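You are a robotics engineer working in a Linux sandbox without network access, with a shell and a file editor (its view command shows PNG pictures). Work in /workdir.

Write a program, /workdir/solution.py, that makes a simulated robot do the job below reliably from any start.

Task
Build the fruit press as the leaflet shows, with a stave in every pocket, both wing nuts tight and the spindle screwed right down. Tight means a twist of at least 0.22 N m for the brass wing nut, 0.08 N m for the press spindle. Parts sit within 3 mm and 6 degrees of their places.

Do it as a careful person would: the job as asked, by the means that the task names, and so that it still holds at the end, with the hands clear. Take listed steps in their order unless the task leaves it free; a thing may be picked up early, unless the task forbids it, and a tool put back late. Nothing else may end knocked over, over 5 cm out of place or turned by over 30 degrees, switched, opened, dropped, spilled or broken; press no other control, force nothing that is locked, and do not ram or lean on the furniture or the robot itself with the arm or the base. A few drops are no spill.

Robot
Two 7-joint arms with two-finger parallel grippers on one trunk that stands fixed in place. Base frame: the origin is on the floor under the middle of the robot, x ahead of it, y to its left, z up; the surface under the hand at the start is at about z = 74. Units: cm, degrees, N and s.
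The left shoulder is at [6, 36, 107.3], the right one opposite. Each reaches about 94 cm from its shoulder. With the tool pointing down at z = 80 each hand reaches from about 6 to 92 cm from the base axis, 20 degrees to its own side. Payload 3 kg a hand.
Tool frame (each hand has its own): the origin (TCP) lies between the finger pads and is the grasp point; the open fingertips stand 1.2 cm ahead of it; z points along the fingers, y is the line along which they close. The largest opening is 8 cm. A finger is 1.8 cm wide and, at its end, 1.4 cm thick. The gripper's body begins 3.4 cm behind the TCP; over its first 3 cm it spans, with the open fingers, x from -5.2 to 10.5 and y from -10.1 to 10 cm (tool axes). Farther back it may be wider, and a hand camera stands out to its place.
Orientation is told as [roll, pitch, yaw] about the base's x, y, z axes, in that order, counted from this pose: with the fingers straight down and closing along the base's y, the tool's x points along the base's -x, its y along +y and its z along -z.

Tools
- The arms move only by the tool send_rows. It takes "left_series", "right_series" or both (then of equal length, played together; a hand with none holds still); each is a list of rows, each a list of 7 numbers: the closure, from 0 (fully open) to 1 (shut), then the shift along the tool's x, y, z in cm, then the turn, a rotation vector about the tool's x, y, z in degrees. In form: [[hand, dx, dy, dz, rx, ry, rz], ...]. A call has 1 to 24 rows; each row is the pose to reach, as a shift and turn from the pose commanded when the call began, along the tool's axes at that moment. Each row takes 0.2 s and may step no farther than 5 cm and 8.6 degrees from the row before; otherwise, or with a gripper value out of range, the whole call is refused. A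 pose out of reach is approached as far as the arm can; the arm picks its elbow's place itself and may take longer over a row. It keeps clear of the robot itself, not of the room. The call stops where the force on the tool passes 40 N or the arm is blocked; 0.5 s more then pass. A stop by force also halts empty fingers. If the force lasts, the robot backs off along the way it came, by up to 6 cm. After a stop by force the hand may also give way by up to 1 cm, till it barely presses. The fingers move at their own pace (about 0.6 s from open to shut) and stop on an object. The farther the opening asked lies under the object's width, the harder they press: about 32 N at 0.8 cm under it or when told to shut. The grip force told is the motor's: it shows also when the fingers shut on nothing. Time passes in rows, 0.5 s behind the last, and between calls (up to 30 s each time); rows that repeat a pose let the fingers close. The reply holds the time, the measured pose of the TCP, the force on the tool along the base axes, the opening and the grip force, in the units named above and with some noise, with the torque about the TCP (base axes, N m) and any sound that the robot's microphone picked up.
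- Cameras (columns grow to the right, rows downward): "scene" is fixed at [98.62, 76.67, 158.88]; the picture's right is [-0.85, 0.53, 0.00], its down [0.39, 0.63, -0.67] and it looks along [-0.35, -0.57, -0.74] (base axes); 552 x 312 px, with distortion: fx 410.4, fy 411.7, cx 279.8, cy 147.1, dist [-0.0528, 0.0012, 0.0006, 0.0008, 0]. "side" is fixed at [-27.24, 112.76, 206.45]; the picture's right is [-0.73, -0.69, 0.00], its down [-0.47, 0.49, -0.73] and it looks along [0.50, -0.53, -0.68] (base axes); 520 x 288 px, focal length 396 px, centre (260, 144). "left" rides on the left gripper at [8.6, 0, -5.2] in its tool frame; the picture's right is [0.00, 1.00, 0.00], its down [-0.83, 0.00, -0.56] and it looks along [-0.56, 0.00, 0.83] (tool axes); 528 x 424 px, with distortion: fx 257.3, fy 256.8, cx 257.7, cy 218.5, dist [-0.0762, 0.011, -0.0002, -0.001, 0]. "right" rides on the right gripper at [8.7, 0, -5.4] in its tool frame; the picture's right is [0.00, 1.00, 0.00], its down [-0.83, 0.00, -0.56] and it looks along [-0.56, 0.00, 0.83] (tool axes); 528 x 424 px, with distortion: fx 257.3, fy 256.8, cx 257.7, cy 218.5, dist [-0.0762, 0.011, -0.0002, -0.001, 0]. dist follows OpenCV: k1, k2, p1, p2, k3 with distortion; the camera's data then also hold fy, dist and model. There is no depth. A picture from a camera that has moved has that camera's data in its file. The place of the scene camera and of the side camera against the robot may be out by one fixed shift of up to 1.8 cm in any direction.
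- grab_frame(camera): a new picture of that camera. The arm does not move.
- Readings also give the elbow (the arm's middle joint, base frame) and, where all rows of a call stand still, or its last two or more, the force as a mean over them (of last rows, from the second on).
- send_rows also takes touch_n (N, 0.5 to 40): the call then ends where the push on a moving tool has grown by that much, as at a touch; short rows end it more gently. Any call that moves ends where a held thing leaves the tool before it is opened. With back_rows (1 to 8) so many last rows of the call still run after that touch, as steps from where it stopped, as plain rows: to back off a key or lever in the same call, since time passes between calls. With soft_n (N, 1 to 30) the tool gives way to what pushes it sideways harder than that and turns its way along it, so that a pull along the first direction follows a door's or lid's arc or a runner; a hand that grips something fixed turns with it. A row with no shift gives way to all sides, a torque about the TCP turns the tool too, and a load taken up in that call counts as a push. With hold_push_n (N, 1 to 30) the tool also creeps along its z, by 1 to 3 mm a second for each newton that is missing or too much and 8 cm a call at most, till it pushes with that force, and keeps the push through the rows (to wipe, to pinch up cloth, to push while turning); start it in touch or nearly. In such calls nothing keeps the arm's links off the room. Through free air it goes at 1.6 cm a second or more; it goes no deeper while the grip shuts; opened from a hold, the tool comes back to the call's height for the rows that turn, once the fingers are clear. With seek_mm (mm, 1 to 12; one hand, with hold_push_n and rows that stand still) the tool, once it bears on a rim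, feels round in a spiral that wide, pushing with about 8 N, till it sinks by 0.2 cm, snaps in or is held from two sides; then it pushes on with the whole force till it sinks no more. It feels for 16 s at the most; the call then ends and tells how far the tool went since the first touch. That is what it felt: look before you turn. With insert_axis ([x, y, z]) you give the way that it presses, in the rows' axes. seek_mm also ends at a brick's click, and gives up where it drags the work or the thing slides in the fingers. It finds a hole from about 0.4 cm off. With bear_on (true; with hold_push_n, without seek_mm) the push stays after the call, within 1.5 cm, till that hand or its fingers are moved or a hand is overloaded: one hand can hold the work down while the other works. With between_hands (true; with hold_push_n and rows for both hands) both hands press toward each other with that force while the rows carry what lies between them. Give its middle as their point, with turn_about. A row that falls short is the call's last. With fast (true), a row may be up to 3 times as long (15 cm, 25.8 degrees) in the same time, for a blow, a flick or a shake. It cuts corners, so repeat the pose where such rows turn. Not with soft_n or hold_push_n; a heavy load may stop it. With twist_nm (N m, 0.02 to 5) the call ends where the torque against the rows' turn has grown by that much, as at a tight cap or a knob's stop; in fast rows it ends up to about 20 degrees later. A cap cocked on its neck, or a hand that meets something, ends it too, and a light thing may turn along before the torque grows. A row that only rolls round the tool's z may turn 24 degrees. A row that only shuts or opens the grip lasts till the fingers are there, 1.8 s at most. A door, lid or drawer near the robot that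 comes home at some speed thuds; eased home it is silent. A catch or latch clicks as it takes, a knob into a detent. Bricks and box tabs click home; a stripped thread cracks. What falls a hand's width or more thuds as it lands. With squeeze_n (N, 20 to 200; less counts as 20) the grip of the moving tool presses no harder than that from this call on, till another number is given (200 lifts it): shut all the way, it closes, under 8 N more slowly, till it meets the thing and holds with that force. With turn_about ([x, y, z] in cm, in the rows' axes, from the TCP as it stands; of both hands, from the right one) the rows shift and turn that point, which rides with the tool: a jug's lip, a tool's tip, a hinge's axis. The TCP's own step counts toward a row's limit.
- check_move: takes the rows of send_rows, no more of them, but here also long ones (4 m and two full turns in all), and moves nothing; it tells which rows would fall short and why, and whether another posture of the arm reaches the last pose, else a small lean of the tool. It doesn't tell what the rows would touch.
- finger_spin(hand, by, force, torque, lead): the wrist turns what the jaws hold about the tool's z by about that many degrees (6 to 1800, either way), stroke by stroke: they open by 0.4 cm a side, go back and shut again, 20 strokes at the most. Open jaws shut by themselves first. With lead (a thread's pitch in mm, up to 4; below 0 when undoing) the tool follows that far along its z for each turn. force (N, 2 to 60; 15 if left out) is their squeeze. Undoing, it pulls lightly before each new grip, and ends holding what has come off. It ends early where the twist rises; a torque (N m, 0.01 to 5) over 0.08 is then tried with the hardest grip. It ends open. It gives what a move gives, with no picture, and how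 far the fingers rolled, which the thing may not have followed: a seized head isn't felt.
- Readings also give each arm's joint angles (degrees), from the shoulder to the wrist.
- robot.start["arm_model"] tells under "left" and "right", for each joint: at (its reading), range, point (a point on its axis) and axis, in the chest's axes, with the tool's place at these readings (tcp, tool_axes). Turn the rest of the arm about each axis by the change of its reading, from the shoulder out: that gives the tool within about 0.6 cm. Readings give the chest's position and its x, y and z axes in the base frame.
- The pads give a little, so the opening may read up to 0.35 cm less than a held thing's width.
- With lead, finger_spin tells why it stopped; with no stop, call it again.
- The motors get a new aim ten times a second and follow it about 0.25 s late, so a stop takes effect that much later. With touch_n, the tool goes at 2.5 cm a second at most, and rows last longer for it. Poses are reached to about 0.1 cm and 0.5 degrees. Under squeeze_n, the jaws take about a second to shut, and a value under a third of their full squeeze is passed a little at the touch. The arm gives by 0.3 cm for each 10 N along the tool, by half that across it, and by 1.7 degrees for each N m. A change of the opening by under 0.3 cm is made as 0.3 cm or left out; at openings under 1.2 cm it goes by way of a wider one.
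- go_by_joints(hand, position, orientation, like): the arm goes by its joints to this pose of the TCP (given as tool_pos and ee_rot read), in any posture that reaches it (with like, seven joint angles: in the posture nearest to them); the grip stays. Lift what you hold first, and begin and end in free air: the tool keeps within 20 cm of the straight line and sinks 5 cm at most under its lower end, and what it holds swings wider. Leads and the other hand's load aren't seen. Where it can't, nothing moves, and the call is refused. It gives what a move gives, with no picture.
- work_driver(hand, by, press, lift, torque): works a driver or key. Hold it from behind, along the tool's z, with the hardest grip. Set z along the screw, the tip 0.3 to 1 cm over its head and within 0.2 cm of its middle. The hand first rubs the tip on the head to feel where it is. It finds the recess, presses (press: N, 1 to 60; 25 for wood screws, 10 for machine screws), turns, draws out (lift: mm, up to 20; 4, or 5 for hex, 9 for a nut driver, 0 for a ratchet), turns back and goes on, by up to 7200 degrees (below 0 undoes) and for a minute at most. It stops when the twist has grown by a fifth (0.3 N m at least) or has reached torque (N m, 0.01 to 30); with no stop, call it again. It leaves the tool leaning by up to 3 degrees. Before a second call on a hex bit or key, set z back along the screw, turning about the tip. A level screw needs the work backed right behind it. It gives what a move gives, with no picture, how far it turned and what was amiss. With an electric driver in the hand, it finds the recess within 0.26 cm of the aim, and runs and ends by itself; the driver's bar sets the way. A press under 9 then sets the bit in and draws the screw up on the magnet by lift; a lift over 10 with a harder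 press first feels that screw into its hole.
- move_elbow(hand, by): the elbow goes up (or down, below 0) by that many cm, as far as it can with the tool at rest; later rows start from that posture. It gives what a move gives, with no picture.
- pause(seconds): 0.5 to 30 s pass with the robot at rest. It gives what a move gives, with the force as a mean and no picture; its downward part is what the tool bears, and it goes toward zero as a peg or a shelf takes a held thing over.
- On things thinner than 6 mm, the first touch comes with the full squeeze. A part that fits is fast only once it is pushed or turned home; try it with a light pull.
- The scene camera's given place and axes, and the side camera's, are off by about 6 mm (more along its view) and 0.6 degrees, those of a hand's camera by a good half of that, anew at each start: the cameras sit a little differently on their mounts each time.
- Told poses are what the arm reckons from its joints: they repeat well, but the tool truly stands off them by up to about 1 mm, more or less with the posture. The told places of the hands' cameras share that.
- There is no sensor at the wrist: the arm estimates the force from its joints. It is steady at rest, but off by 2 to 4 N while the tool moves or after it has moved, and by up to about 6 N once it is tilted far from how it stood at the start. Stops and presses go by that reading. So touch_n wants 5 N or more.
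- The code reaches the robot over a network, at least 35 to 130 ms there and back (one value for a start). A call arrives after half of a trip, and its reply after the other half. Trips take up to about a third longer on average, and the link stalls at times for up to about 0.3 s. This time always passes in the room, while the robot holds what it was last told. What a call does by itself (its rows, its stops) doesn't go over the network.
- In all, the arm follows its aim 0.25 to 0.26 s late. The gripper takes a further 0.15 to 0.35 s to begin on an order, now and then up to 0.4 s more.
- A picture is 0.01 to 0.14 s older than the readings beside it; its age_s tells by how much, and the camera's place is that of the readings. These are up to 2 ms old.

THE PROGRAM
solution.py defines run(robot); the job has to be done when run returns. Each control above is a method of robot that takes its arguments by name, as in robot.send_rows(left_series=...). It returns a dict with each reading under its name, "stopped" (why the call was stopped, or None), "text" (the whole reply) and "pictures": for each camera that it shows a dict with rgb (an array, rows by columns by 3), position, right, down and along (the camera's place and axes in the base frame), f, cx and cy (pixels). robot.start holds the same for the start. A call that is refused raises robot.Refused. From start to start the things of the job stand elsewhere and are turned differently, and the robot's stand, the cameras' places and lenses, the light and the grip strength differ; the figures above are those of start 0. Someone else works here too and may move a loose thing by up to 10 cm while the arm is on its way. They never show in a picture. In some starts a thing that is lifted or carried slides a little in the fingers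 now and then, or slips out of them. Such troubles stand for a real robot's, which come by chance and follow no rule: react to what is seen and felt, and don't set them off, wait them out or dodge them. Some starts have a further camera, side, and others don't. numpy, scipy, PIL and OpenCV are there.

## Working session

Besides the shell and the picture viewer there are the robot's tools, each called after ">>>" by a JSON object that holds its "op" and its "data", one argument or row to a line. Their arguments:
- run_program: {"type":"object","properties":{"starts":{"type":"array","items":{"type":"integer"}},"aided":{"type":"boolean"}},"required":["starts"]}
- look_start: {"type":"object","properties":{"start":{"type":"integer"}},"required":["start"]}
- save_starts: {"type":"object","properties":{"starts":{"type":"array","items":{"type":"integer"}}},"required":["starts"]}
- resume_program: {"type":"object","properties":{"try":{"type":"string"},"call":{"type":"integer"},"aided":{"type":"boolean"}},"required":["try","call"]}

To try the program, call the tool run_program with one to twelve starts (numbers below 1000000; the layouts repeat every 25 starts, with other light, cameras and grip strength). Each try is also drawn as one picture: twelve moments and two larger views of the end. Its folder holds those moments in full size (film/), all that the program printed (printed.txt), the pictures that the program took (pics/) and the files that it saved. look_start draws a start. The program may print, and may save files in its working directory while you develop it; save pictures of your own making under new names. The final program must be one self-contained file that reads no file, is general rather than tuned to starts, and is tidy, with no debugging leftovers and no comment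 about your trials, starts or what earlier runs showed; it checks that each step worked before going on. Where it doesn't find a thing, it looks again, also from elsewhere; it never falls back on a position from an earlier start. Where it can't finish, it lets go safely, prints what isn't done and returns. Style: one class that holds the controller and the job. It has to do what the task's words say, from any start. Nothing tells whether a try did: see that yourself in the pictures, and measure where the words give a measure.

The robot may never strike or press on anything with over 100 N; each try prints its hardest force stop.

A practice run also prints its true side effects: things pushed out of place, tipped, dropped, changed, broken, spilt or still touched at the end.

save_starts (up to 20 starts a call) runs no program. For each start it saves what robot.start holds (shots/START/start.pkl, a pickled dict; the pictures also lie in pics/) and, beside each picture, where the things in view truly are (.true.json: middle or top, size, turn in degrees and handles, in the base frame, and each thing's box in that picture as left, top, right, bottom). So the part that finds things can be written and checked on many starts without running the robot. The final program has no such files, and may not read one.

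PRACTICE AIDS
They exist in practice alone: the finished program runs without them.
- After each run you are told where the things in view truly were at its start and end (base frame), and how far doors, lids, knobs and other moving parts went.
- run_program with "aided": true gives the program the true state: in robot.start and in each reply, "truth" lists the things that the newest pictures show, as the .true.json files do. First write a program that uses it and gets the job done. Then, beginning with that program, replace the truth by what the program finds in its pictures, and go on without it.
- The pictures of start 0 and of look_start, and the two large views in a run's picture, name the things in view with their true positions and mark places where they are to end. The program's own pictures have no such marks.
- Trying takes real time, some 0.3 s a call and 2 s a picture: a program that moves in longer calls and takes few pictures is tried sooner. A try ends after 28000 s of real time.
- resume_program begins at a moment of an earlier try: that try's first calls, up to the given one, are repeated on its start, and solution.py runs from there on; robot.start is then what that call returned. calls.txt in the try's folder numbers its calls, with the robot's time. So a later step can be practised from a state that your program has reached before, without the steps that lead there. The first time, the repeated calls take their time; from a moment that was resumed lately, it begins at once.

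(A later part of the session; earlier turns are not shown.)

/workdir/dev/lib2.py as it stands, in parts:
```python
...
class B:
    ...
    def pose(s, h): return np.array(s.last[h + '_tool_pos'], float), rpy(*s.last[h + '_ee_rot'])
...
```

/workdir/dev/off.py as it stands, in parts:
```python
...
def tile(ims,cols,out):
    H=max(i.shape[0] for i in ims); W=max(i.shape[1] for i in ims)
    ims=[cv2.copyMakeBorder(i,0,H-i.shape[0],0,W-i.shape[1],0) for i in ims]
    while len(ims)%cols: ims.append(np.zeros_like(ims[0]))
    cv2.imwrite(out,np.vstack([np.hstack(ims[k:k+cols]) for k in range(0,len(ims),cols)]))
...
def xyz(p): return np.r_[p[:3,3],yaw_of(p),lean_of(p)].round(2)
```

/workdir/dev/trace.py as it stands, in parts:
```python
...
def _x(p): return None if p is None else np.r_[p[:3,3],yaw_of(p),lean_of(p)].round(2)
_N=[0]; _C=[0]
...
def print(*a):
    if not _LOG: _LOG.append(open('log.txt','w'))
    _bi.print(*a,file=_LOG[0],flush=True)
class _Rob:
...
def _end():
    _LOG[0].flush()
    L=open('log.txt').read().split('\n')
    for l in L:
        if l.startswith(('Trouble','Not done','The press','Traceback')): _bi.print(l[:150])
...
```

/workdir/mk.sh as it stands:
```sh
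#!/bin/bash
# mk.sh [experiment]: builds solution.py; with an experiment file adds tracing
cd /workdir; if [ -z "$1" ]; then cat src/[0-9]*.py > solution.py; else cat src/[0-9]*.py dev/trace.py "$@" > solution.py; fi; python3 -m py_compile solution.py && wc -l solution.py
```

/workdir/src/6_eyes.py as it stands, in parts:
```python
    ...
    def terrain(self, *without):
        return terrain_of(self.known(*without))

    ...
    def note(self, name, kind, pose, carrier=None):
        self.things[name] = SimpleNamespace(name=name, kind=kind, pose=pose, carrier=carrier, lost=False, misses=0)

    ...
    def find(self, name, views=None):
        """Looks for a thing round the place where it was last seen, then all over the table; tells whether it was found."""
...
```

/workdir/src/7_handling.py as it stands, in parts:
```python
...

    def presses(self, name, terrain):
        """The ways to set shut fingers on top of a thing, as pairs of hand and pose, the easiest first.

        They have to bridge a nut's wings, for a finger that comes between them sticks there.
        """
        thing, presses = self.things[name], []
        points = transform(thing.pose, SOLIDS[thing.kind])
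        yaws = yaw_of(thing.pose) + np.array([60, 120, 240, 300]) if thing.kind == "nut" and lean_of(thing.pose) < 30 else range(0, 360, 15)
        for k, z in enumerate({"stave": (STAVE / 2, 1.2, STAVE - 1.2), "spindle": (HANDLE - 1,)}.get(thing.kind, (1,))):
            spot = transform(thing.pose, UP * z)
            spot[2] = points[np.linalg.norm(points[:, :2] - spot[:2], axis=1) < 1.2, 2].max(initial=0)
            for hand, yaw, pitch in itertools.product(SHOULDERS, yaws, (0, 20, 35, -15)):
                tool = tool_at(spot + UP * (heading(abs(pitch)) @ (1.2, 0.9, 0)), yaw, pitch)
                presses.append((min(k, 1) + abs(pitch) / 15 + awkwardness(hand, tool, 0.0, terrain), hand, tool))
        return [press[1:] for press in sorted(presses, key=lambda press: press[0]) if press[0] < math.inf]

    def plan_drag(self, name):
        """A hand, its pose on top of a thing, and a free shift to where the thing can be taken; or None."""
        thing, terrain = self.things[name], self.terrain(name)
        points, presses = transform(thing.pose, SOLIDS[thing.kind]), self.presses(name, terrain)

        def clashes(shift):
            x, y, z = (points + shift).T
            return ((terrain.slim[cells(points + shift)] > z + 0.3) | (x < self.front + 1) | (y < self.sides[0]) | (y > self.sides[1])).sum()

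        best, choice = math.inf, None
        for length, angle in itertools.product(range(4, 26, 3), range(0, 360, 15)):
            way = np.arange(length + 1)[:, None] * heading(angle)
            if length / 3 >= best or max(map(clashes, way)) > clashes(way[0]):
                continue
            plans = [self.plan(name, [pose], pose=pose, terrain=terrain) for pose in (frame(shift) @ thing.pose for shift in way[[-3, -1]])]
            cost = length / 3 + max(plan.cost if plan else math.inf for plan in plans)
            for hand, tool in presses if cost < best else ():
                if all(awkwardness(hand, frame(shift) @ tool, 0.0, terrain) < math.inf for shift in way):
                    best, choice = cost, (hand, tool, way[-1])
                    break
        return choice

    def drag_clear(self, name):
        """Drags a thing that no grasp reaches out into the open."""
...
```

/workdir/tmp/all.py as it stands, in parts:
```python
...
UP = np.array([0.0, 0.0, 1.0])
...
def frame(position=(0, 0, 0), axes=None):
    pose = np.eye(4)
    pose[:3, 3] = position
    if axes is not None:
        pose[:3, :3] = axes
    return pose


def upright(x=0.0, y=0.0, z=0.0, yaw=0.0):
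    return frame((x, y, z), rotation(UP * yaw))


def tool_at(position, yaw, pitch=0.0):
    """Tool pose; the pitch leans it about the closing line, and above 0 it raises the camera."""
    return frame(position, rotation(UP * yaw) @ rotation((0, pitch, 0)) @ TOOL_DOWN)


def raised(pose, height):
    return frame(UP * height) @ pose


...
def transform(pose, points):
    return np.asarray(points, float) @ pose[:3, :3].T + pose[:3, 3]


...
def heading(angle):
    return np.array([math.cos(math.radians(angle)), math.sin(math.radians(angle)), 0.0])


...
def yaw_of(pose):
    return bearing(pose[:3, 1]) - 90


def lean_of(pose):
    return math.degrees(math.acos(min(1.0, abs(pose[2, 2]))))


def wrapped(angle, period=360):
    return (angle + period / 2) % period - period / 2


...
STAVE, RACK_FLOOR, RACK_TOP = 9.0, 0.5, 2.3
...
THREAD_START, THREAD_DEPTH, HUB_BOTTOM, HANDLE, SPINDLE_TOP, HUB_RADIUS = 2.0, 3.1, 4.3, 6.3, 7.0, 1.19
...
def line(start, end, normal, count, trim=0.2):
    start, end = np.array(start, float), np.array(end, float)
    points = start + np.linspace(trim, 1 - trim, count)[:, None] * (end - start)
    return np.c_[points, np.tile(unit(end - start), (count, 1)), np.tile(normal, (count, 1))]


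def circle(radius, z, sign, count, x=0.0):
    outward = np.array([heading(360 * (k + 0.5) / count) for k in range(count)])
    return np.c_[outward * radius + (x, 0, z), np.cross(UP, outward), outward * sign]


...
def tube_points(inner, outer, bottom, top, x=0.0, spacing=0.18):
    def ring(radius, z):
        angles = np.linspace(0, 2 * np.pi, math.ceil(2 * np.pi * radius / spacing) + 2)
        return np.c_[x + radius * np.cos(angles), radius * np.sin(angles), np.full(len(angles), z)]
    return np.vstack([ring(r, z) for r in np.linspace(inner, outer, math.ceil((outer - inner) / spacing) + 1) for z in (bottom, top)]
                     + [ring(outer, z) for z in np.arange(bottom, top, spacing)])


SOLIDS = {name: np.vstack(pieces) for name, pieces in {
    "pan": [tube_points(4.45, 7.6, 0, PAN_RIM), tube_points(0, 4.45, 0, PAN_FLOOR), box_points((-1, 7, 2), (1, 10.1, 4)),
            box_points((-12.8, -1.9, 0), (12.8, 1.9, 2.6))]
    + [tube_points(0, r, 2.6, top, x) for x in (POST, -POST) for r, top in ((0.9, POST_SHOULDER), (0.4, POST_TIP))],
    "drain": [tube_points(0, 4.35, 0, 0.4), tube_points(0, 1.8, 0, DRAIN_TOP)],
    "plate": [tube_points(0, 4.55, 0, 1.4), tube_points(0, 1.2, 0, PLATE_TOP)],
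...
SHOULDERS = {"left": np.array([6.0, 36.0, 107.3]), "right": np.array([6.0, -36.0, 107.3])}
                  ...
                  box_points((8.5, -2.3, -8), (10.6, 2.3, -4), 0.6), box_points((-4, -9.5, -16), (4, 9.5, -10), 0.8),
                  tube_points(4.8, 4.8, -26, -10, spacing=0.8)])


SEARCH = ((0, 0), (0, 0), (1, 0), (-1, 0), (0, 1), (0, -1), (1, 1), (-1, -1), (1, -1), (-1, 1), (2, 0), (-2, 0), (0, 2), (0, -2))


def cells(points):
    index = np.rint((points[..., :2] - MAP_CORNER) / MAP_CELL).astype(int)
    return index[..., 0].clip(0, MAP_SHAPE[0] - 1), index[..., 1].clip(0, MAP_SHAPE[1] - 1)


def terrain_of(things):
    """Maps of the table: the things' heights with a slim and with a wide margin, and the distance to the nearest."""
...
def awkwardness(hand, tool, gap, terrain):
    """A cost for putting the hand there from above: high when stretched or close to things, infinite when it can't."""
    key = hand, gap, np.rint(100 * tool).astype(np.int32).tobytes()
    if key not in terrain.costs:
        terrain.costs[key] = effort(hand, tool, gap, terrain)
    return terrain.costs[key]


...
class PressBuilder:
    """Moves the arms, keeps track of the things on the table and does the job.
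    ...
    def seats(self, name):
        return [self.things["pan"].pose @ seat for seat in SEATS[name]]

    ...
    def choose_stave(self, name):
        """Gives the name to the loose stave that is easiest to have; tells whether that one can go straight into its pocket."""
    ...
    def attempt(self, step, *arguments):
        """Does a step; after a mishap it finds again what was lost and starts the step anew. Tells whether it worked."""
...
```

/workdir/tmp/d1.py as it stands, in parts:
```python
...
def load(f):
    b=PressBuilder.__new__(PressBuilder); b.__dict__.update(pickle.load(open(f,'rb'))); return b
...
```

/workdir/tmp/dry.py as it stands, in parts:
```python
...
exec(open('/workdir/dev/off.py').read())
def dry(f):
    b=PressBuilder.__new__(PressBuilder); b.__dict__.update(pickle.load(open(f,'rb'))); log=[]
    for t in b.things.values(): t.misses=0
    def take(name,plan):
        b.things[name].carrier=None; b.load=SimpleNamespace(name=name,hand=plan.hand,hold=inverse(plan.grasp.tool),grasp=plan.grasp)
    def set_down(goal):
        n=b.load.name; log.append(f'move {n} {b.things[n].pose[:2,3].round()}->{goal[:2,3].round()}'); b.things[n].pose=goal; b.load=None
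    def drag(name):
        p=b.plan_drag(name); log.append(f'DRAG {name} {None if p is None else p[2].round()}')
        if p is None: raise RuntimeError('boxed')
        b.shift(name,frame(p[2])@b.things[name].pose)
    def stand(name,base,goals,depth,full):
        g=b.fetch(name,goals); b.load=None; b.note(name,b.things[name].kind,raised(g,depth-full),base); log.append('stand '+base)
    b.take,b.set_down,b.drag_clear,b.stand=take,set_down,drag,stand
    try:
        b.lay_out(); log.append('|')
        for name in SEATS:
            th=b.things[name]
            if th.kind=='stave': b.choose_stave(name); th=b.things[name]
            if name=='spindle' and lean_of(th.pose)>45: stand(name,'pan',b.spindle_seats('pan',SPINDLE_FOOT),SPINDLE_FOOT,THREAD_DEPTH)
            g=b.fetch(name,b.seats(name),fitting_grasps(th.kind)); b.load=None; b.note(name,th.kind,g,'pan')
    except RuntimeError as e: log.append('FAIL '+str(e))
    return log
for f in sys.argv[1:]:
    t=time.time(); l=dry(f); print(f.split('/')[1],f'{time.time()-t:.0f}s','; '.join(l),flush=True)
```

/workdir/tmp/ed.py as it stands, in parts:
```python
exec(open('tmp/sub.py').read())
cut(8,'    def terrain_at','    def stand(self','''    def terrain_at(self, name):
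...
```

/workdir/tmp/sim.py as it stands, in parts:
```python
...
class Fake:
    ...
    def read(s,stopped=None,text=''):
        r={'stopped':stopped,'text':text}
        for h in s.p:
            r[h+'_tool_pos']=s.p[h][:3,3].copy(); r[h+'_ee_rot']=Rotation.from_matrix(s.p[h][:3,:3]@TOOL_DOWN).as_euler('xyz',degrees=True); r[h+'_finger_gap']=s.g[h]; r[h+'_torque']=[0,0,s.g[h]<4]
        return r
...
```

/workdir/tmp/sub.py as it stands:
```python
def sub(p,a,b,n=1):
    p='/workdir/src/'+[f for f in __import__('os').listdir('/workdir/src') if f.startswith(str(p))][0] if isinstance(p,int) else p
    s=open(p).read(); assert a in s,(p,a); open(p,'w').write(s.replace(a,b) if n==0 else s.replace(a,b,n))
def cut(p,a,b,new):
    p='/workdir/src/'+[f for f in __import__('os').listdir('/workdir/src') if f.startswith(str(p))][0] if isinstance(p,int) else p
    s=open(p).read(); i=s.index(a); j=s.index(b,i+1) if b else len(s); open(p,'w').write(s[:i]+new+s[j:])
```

```bash
cd /workdir && python3 - <<'E'
s=open('tmp/dry.py').read()
s=s.replace("def dry(f):","def dry(f,seed):\n    rng=np.random.default_rng(seed)")
s=s.replace("""            if th.kind=='stave': b.choose_stave(name); th=b.things[name]
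""","""            if th.kind=='stave':
                b.note(name,'stave',b.seats(name)[0],'pan'); continue
            if seed and rng.random()<0.5 and not th.carrier and (name!='spindle' or lean_of(th.pose)>45):
                T=b.terrain(name)
                for _ in range(30):
                    p=th.pose.copy(); c=p[:3,3]*(1,1,0); q=frame(c+rng.uniform(3,10)*heading(rng.uniform(0,360)))@upright(yaw=rng.uniform(-90,90))@frame(-c)@p
                    P=transform(q,SOLIDS[th.kind])
                    if T.distance[cells(P)].min()>0.8 and P[:,0].min()>b.front and P[:,1].min()>b.sides[0] and P[:,1].max()<b.sides[1]:
                        th.pose=q; log.append(f'[{name} at {q[:2,3].round()}]'); break
            pickle.dump({k:v for k,v in b.__dict__.items() if not callable(v)},open(f'tmp/dry_{os.getpid()}.pkl','wb'))
""")
s=s.replace("""    except RuntimeError as e: log.append('FAIL '+str(e))""","""    except RuntimeError as e:
        log.append('FAIL '+str(e)); os.rename(f'tmp/dry_{os.getpid()}.pkl',f'tmp/fail_{f.split("/")[1]}_{seed}.pkl')""")
s=s[:s.index("for f in sys.argv[1:]")]+'''
a,z=map(int,sys.argv[1:3])
for seed in range(a,z):
  for f in sys.argv[3:]:
    t=time.time(); l=dry(f,seed and seed*1000+int(f.split('start')[1].split('/')[0])); print(f.split('/')[1],seed,f'{time.time()-t:.0f}s','; '.join(l),flush=True)
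'''
open('tmp/dry.py','w').write(s)
E
ls runs/049_start*/state_prepare_pan.pkl runs/053_start*/state_prepare_pan.pkl runs/048_start{69,70}/state_prepare_pan.pkl | grep -v 053_start80 > tmp/states.txt; wc -l tmp/states.txt
(cat tmp/states.txt | OMP_NUM_THREADS=1 xargs timeout 550 python3 tmp/dry.py 0 4 > tmp/dry1.txt 2>&1 &) ; cat tmp/states.txt | OMP_NUM_THREADS=1 xargs timeout 550 python3 tmp/dry.py 4 8 > tmp/dry2.txt 2>&1; sleep 5; cat tmp/dry1.txt tmp/dry2.txt | wc -l; grep -h "FAIL\|Error" tmp/dry1.txt tmp/dry2.txt | cut -c1-330;  grep -c DRAG tmp/dry1.txt tmp/dry2.txt
```

```text
25 tmp/states.txt
200
048_start70 1 5s |; [drain at [98. 20.]]; DRAG drain None; FAIL boxed
049_start81 1 7s |; [drain at [88. 32.]]; [plate at [94. 55.]]; DRAG plate None; FAIL boxed
053_start85 1 4s |; [hoop at [ 81. -22.]]; move plate [89. 50.]->[68. 63.]; [beam at [ 88. -41.]]; [first nut at [ 67. -12.]]; DRAG first nut None; FAIL boxed
053_start86 1 7s |; move drain [92. 35.]->[72. 59.]; [hoop at [100. -17.]]; DRAG hoop None; FAIL boxed
053_start88 1 7s |; move drain [86. -6.]->[ 62. -64.]; [hoop at [ 79. -17.]]; [plate at [98. 36.]]; DRAG plate None; FAIL boxed
053_start86 3 5s |; move drain [92. 35.]->[72. 59.]; [plate at [87. 60.]]; move plate [87. 60.]->[73. 60.]; [first nut at [ 63. -37.]]; [spindle at [61. -1.]]; DRAG spindle None; FAIL boxed
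048_start70 4 9s |; move drain [90. 15.]->[79. 26.]; [hoop at [ 86. -17.]]; [plate at [99. 38.]]; DRAG plate None; FAIL boxed
049_start71 4 2s |; [drain at [78. 17.]]; [hoop at [ 89. -34.]]; [beam at [ 91. -62.]]; DRAG beam None; FAIL boxed
048_start70 5 5s |; [drain at [94. 19.]]; DRAG drain None; FAIL boxed
053_start88 6 7s |; [drain at [ 84. -11.]]; [hoop at [ 82. -29.]]; [plate at [95. 44.]]; DRAG plate None; FAIL boxed
048_start69 7 2s |; [hoop at [ 87. -30.]]; [plate at [79. 53.]]; [first nut at [ 77. -26.]]; [second nut at [ 58. -32.]]; [spindle at [72. -9.]]; DRAG spindle None; FAIL boxed
049_start74 7 2s |; [first nut at [ 69. -28.]]; [second nut at [ 65. -33.]]; [spindle at [ 66. -12.]]; DRAG spindle None; FAIL boxed
049_start79 7 2s |; [beam at [ 65. -47.]]; [first nut at [ 62. -14.]]; DRAG first nut None; FAIL boxed
053_start86 7 8s |; [drain at [92. 39.]]; move drain [92. 39.]->[72. 59.]; [hoop at [ 87. -22.]]; move hoop [ 87. -22.]->[ 84. -21.]; [plate at [98. 56.]]; DRAG plate None; FAIL boxed
053_start89 7 7s |; [hoop at [ 81. -15.]]; [plate at [99. 49.]]; DRAG plate None; FAIL boxed
053_start93 7 9s |; [drain at [92. 22.]]; DRAG drain [-10.   0.   0.]; [hoop at [ 80. -27.]]; move plate [88. 36.]->[72. 56.]; [beam at [ 95. -56.]]; DRAG beam None; FAIL boxed
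tmp/dry1.txt:9
tmp/dry2.txt:18
```

```bash
cd /workdir && ls tmp/fail_*; cat > tmp/d4.py <<'E'
exec(open('/workdir/dev/off.py').read())
ims=[]
for f,n in [a.split(':') for a in sys.argv[1:]]:
    b=PressBuilder.__new__(PressBuilder); b.__dict__.update(pickle.load(open(f'tmp/fail_{f}.pkl','rb')))
    im=np.full((400,400,3),255,np.uint8); c=b.things[n].pose[:2,3]
    for t in sorted(b.things.values(),key=lambda t:t.pose[2,3]):
        P=transform(t.pose,SOLIDS[t.kind]); P=P[np.argsort(P[:,2])]
        for p in P:
            u=(int(200-(p[1]-c[1])*8),int(200-(p[0]-c[0])*8)); g=int(np.clip(220-(p[2]-74)*13,0,255))
            cv2.circle(im,u,1,(0,0,255) if t.name==n else (g,g,g),-1)
    cv2.line(im,(0,int(200-(b.front-c[0])*8)),(400,int(200-(b.front-c[0])*8)),(255,0,0))
    T=b.terrain(n); print(f,n,'presses',len(b.presses(n,T)))
    ims.append(im)
tile(ims,3,'tmp/a.png')
E
python3 tmp/d4.py "053_start85_1085:first nut" 053_start86_3086:spindle 048_start69_7069:spindle 049_start74_7074:spindle "049_start79_7079:first nut" 049_start81_1081:plate
```

```text
tmp/fail_048_start69_7069.pkl
tmp/fail_048_start70_1070.pkl
tmp/fail_048_start70_4070.pkl
tmp/fail_048_start70_5070.pkl
tmp/fail_049_start71_4071.pkl
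tmp/fail_049_start74_7074.pkl
tmp/fail_049_start79_7079.pkl
tmp/fail_049_start81_1081.pkl
tmp/fail_053_start85_1085.pkl
tmp/fail_053_start86_1086.pkl
tmp/fail_053_start86_3086.pkl
tmp/fail_053_start86_7086.pkl
tmp/fail_053_start88_1088.pkl
tmp/fail_053_start88_6088.pkl
tmp/fail_053_start89_7089.pkl
tmp/fail_053_start93_7093.pkl
053_start85_1085 first nut presses 0
053_start86_3086 spindle presses 11
048_start69_7069 spindle presses 0
049_start74_7074 spindle presses 0
049_start79_7079 first nut presses 0
049_start81_1081 plate presses 0
```

View /workdir/tmp/a.png

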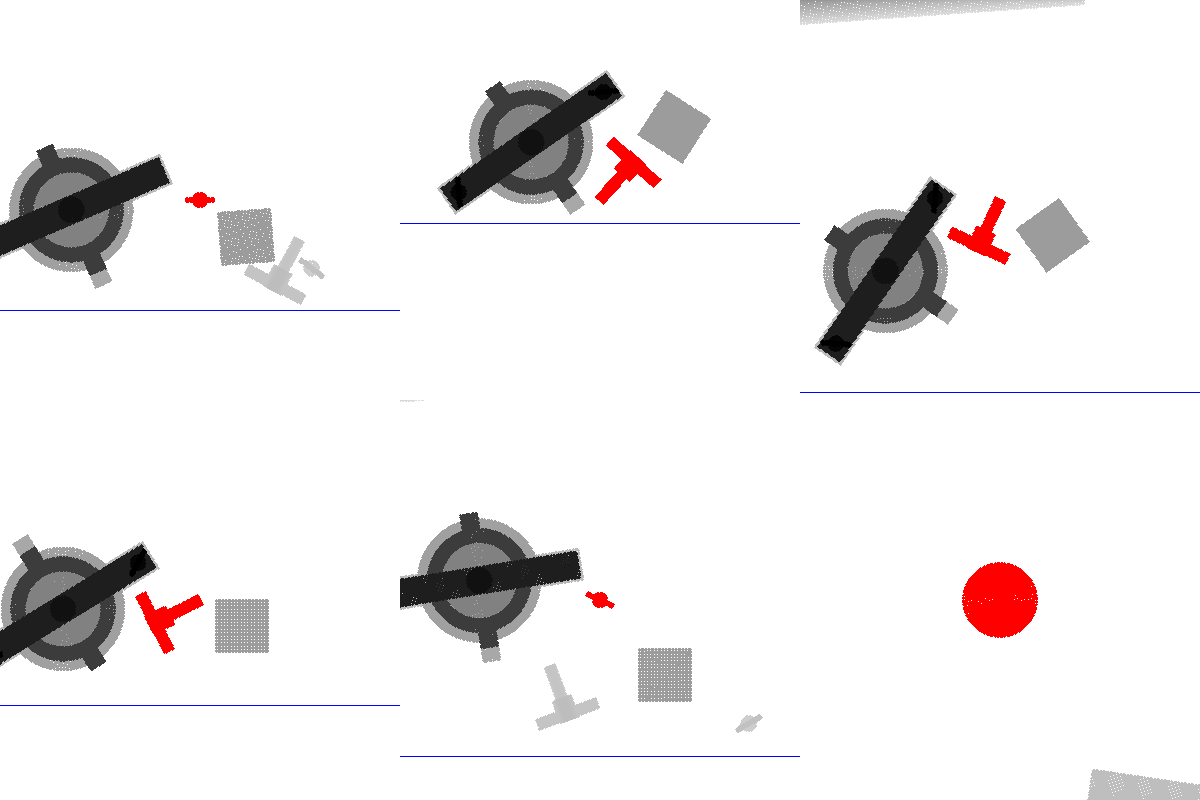

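```bash
cd /workdir && sed -n '/def presses/,/def drag_clear/p' src/7_*.py | head -24; python3 - <<'E'
exec(open('tmp/sub.py').read())
cut(7,'    def presses(self','    def plan_drag(self','''    def presses(self, name, terrain):
        """The ways to set shut fingers on top of a thing, as pairs of hand and pose, the easiest first.

        They have to bridge a nut's wings, for a finger that comes between them sticks there.
        """
        thing, presses = self.things[name], []
        points = transform(thing.pose, SOLIDS[thing.kind])
        places = {"stave": [UP * z for z in (STAVE / 2, 1.2, STAVE - 1.2)], "spindle": [UP * (HANDLE - 1), UP * 3, (3, 0, HANDLE), (-3, 0, HANDLE)]}
        for k, spot in enumerate(transform(thing.pose, places.get(thing.kind, [UP]))):
            spot[2] = points[np.linalg.norm(points[:, :2] - spot[:2], axis=1) < 1.2, 2].max(initial=0)
            for hand, yaw, pitch in itertools.product(SHOULDERS, range(0, 360, 15), (0, 20, 35, 45, 52, -15, -30)):
                if thing.kind != "nut" or abs(pitch) >= 30 or abs(wrapped(yaw - yaw_of(thing.pose), 180)) >= 45:
                    tool = tool_at(spot + UP * (heading(abs(pitch)) @ (1.2, 0.9, 0)), yaw, pitch)
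                    presses.append((min(k, 1) + abs(pitch) / 15 + awkwardness(hand, tool, 0.0, terrain), hand, tool))
        return [press[1:] for press in sorted(presses, key=lambda press: press[0]) if press[0] < math.inf]

''')
E
cat > tmp/d5.py <<'E'
exec(open('/workdir/dev/off.py').read())
for f,n in [a.split(':') for a in sys.argv[1:]]:
    b=PressBuilder.__new__(PressBuilder); b.__dict__.update(pickle.load(open(f'tmp/fail_{f}.pkl','rb'))); t=time.time()
    T=b.terrain(n); P=b.presses(n,T); r=b.plan_drag(n); print(f,n,'presses',len(P),r and (r[0],xyz(r[1]),r[2]),f'{time.time()-t:.1f}s')
E
python3 tmp/d5.py "053_start85_1085:first nut" 053_start86_3086:spindle 048_start69_7069:spindle 049_start74_7074:spindle "049_start79_7079:first nut" 049_start81_1081:plate 048_start70_1070:drain 048_start70_5070:drain 053_start86_1086:hoop 053_start88_1088:plate 048_start70_4070:plate 049_start71_4071:beam 053_start88_6088:plate 053_start86_7086:plate 053_start89_7089:plate 053_start93_7093:beam
```

```text
    def presses(self, name, terrain):
        """The ways to set shut fingers on top of a thing, as pairs of hand and pose, the easiest first.

        They have to bridge a nut's wings, for a finger that comes between them sticks there.
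        """
        thing, presses = self.things[name], []
        points = transform(thing.pose, SOLIDS[thing.kind])
        yaws = yaw_of(thing.pose) + np.array([60, 120, 240, 300]) if thing.kind == "nut" and lean_of(thing.pose) < 30 else range(0, 360, 15)
        for k, z in enumerate({"stave": (STAVE / 2, 1.2, STAVE - 1.2), "spindle": (HANDLE - 1,)}.get(thing.kind, (1,))):
            spot = transform(thing.pose, UP * z)
            spot[2] = points[np.linalg.norm(points[:, :2] - spot[:2], axis=1) < 1.2, 2].max(initial=0)
            for hand, yaw, pitch in itertools.product(SHOULDERS, yaws, (0, 20, 35, -15)):
                tool = tool_at(spot + UP * (heading(abs(pitch)) @ (1.2, 0.9, 0)), yaw, pitch)
                presses.append((min(k, 1) + abs(pitch) / 15 + awkwardness(hand, tool, 0.0, terrain), hand, tool))
        return [press[1:] for press in sorted(presses, key=lambda press: press[0]) if press[0] < math.inf]

    def plan_drag(self, name):
        """A hand, its pose on top of a thing, and a free shift to where the thing can be taken; or None."""
        thing, terrain = self.things[name], self.terrain(name)
        points, presses = transform(thing.pose, SOLIDS[thing.kind]), self.presses(name, terrain)

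        def clashes(shift):
            x, y, z = (points + shift).T
            return ((terrain.slim[cells(points + shift)] > z + 0.3) | (x < self.front + 1) | (y < self.sides[0]) | (y > self.sides[1])).sum()
053_start85_1085 first nut presses 1 ('right', array([ 66.82, -11.92,  77.55, -45.  ,  35.  ]), array([  6.5  , -11.258,   0.   ])) 1.2s
053_start86_3086 spindle presses 86 None 1.1s
048_start69_7069 spindle presses 7 ('right', array([64.89, -8.57, 76.99, 90.  ,  0.  ]), array([-3.864, -1.035,  0.   ])) 1.0s
049_start74_7074 spindle presses 18 None 1.1s
049_start79_7079 first nut presses 3 ('right', array([ 62.35, -13.85,  77.54,  75.  ,  30.  ]), array([ 7.071, -7.071,  0.   ])) 1.0s
049_start81_1081 plate presses 1 ('left', array([  93.61,   55.49,   80.83, -165.  ,   45.  ]), array([-13.,   0.,   0.])) 2.9s
048_start70_1070 drain presses 0 None 4.2s
048_start70_5070 drain presses 0 None 5.0s
053_start86_1086 hoop presses 0 None 4.1s
053_start88_1088 plate presses 0 None 3.8s
048_start70_4070 plate presses 0 None 6.5s
049_start71_4071 beam presses 1 ('right', array([  90.84,  -62.33,   77.88, -195.  ,   45.  ]), array([-16.,   0.,   0.])) 0.6s
053_start88_6088 plate presses 1 ('left', array([  95.23,   44.34,   80.83, -180.  ,   45.  ]), array([-13.,   0.,   0.])) 3.1s
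053_start86_7086 plate presses 0 None 5.6s
053_start89_7089 plate presses 0 None 6.1s
053_start93_7093 beam presses 0 None 1.2s
```

```bash
cd /workdir && python3 - <<'E'
exec(open('tmp/sub.py').read())
cut(7,'    def presses(self','    def plan_drag(self','''    def presses(self, name, terrain):
        """The ways to set shut fingers on top of a thing, as pairs of hand and pose, the easiest first.

        They have to bridge a nut's wings, for a finger that comes between them sticks there.
        """
        thing, presses, alone = self.things[name], [], terrain_of([self.things[name]])
        points = transform(thing.pose, SOLIDS[thing.kind])
        for k, spot in enumerate(transform(thing.pose, PRESS_SPOTS[thing.kind])):
            spot[2] = points[np.linalg.norm(points[:, :2] - spot[:2], axis=1) < 1.2, 2].max()
            for hand, yaw, pitch in itertools.product(SHOULDERS, range(0, 360, 15), (0, 20, 35, 45, 52, -15, -30)):
                tool = tool_at(spot + UP * (heading(abs(pitch)) @ (1.2, 0.9, 0)), yaw, pitch)
                sticks = thing.kind == "nut" and abs(pitch) < 30 and abs(wrapped(yaw - yaw_of(thing.pose), 180)) < 45
                if not sticks and awkwardness(hand, raised(tool, 1.0), 0.0, alone) < math.inf:
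                    presses.append((min(k, 1) + abs(pitch) / 15 + awkwardness(hand, tool, 0.0, terrain), hand, tool))
        return [press[1:] for press in sorted(presses, key=lambda press: press[0]) if press[0] < math.inf]

''')
sub(4,'''                  tube_points(4.8, 4.8, -26, -10, spacing=0.8)])


SEARCH = ((0, 0), (0, 0), (1, 0), (-1, 0), (0, 1), (0, -1), (1, 1), (-1, -1), (1, -1), (-1, 1), (2, 0), (-2, 0), (0, 2), (0, -2))
''','''                  tube_points(4.8, 4.8, -26, -10, spacing=0.8)])

# The steps aside in which a hole is felt for, and the spots at which a part can be pressed on to drag it.
SEARCH = ((0, 0), (0, 0), (1, 0), (-1, 0), (0, 1), (0, -1), (1, 1), (-1, -1), (1, -1), (-1, 1), (2, 0), (-2, 0), (0, 2), (0, -2))
PRESS_SPOTS = {"nut": [UP], "stave": [UP * z for z in (STAVE / 2, 1.2, STAVE - 1.2)], "beam": [(x, 0, 0) for x in (0, 8, -8)],
               "spindle": [UP * (HANDLE - 1), UP * 3, (3, 0, HANDLE), (-3, 0, HANDLE)],
               **{kind: [radius * heading(angle) for angle in range(0, 360, 45)] for kind, radius in (("drain", 3.3), ("plate", 3.5), ("hoop", 5.6))}}
''')
E
python3 tmp/d5.py "053_start85_1085:first nut" 053_start86_3086:spindle 048_start69_7069:spindle 049_start74_7074:spindle "049_start79_7079:first nut" 049_start81_1081:plate 048_start70_1070:drain 048_start70_5070:drain 053_start86_1086:hoop 053_start88_1088:plate 048_start70_4070:plate 049_start71_4071:beam 053_start88_6088:plate 053_start86_7086:plate 053_start89_7089:plate 053_start93_7093:beam; grep -h "DRAG" runs/0{4,5}*/log.txt | grep -v nut | cut -c1-150 | head -30
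```

```text
053_start85_1085 first nut presses 1 ('right', array([ 66.82, -11.92,  77.55, -45.  ,  35.  ]), array([  6.5  , -11.258,   0.   ])) 1.2s
053_start86_3086 spindle presses 86 None 1.6s
048_start69_7069 spindle presses 7 ('right', array([64.89, -8.57, 76.99, 90.  ,  0.  ]), array([-3.864, -1.035,  0.   ])) 1.5s
049_start74_7074 spindle presses 18 None 1.7s
049_start79_7079 first nut presses 3 ('right', array([ 62.35, -13.85,  77.54,  75.  ,  30.  ]), array([ 7.071, -7.071,  0.   ])) 1.1s
049_start81_1081 plate presses 10 ('left', array([90.16, 56.03, 76.89, 15.  , 30.  ]), array([-13.,   0.,   0.])) 3.0s
048_start70_1070 drain presses 0 None 4.2s
048_start70_5070 drain presses 0 None 5.1s
053_start86_1086 hoop presses 0 None 4.4s
053_start88_1088 plate presses 0 None 4.1s
048_start70_4070 plate presses 0 None 6.7s
049_start71_4071 beam presses 18 ('right', array([ 84.49, -67.2 ,  76.89, -15.  ,  30.  ]), array([-15.455,   4.141,   0.   ])) 0.7s
053_start88_6088 plate presses 15 ('left', array([  91.94,   43.14,   76.9 , -165.  ,   35.  ]), array([-13.,   0.,   0.])) 3.4s
053_start86_7086 plate presses 0 None 5.7s
053_start89_7089 plate presses 0 None 6.3s
053_start93_7093 beam presses 8 ('right', array([ 88.46, -60.03,  76.89, -15.  ,  30.  ]), array([-15.455,   4.141,   0.   ])) 0.7s
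  DRAG stave 12 at [ 56.03   8.45  74.45 -98.35  90.  ] left [ 49.77   3.79  76.29 -30.    15.  ] [-3.86 -1.04  0.  ]
  DRAG stave 12 at [49.03 22.17 74.45 67.36 90.  ] left [  53.19   23.88   76.1  -105.      0.  ] [ 6.76 -1.81  0.  ]
  DRAG beam at [  91.5  -39.5   74.  -224.     0. ] right [  91.5  -39.5   77.9 -195.    35. ] [-9.66  2.59  0.  ]
  DRAG spindle at [  99.41  -20.7    75.19 -176.77   90.  ] NONE
  DRAG spindle at [  99.41  -20.7    75.19 -176.77   90.  ] NONE
  DRAG spindle at [  99.41  -20.7    75.19 -176.77   90.  ] NONE
  DRAG spindle at [  99.41  -20.7    75.19 -176.77   90.  ] NONE
  DRAG spindle at [  99.41  -20.7    75.19 -176.77   90.  ] NONE
  DRAG spindle at [  99.41  -20.7    75.19 -176.77   90.  ] NONE
  DRAG spindle at [  99.41  -20.7    75.19 -176.77   90.  ] NONE
  DRAG spindle at [  99.41  -20.7    75.19 -176.77   90.  ] NONE
  DRAG spindle at [  99.41  -20.7    75.19 -176.77   90.  ] NONE
  DRAG spindle at [  88.28   23.09   75.19 -173.39   90.  ] NONE
  DRAG spindle at [  88.28   23.09   75.19 -173.39   90.  ] NONE
  DRAG spindle at [  88.28   23.09   75.19 -173.39   90.  ] NONE
  DRAG spindle at [  88.28   23.09   75.19 -173.39   90.  ] NONE
  DRAG spindle at [  88.28   23.09   75.19 -173.39   90.  ] NONE
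  DRAG beam at [  91.45  -39.78   74.   -223.97    0.  ] right [  91.45  -39.78   77.9  -195.     35.  ] [-7.  0.  0.]
  DRAG spindle at [73.81 -0.58 75.19  0.7  90.  ] NONE
  DRAG spindle at [73.81 -0.58 75.19  0.7  90.  ] NONE
  DRAG spindle at [73.81 -0.58 75.19  0.7  90.  ] NONE
  DRAG spindle at [73.81 -0.58 75.19  0.7  90.  ] NONE
  DRAG spindle at [73.81 -0.58 75.19  0.7  90.  ] NONE
  DRAG spindle at [73.81 -0.58 75.19  0.7  90.  ] NONE
  DRAG spindle at [73.81 -0.58 75.19  0.7  90.  ] NONE
  DRAG spindle at [73.81 -0.58 75.19  0.7  90.  ] NONE
  DRAG spindle at [73.81 -0.58 75.19  0.7  90.  ] NONE
  DRAG spindle at [ 97.27 -11.89  75.19  -2.95  90.  ] NONE
  DRAG spindle at [ 97.27 -11.89  75.19  -2.95  90.  ] NONE
  DRAG spindle at [ 97.27 -11.89  75.19  -2.95  90.  ] NONE
```

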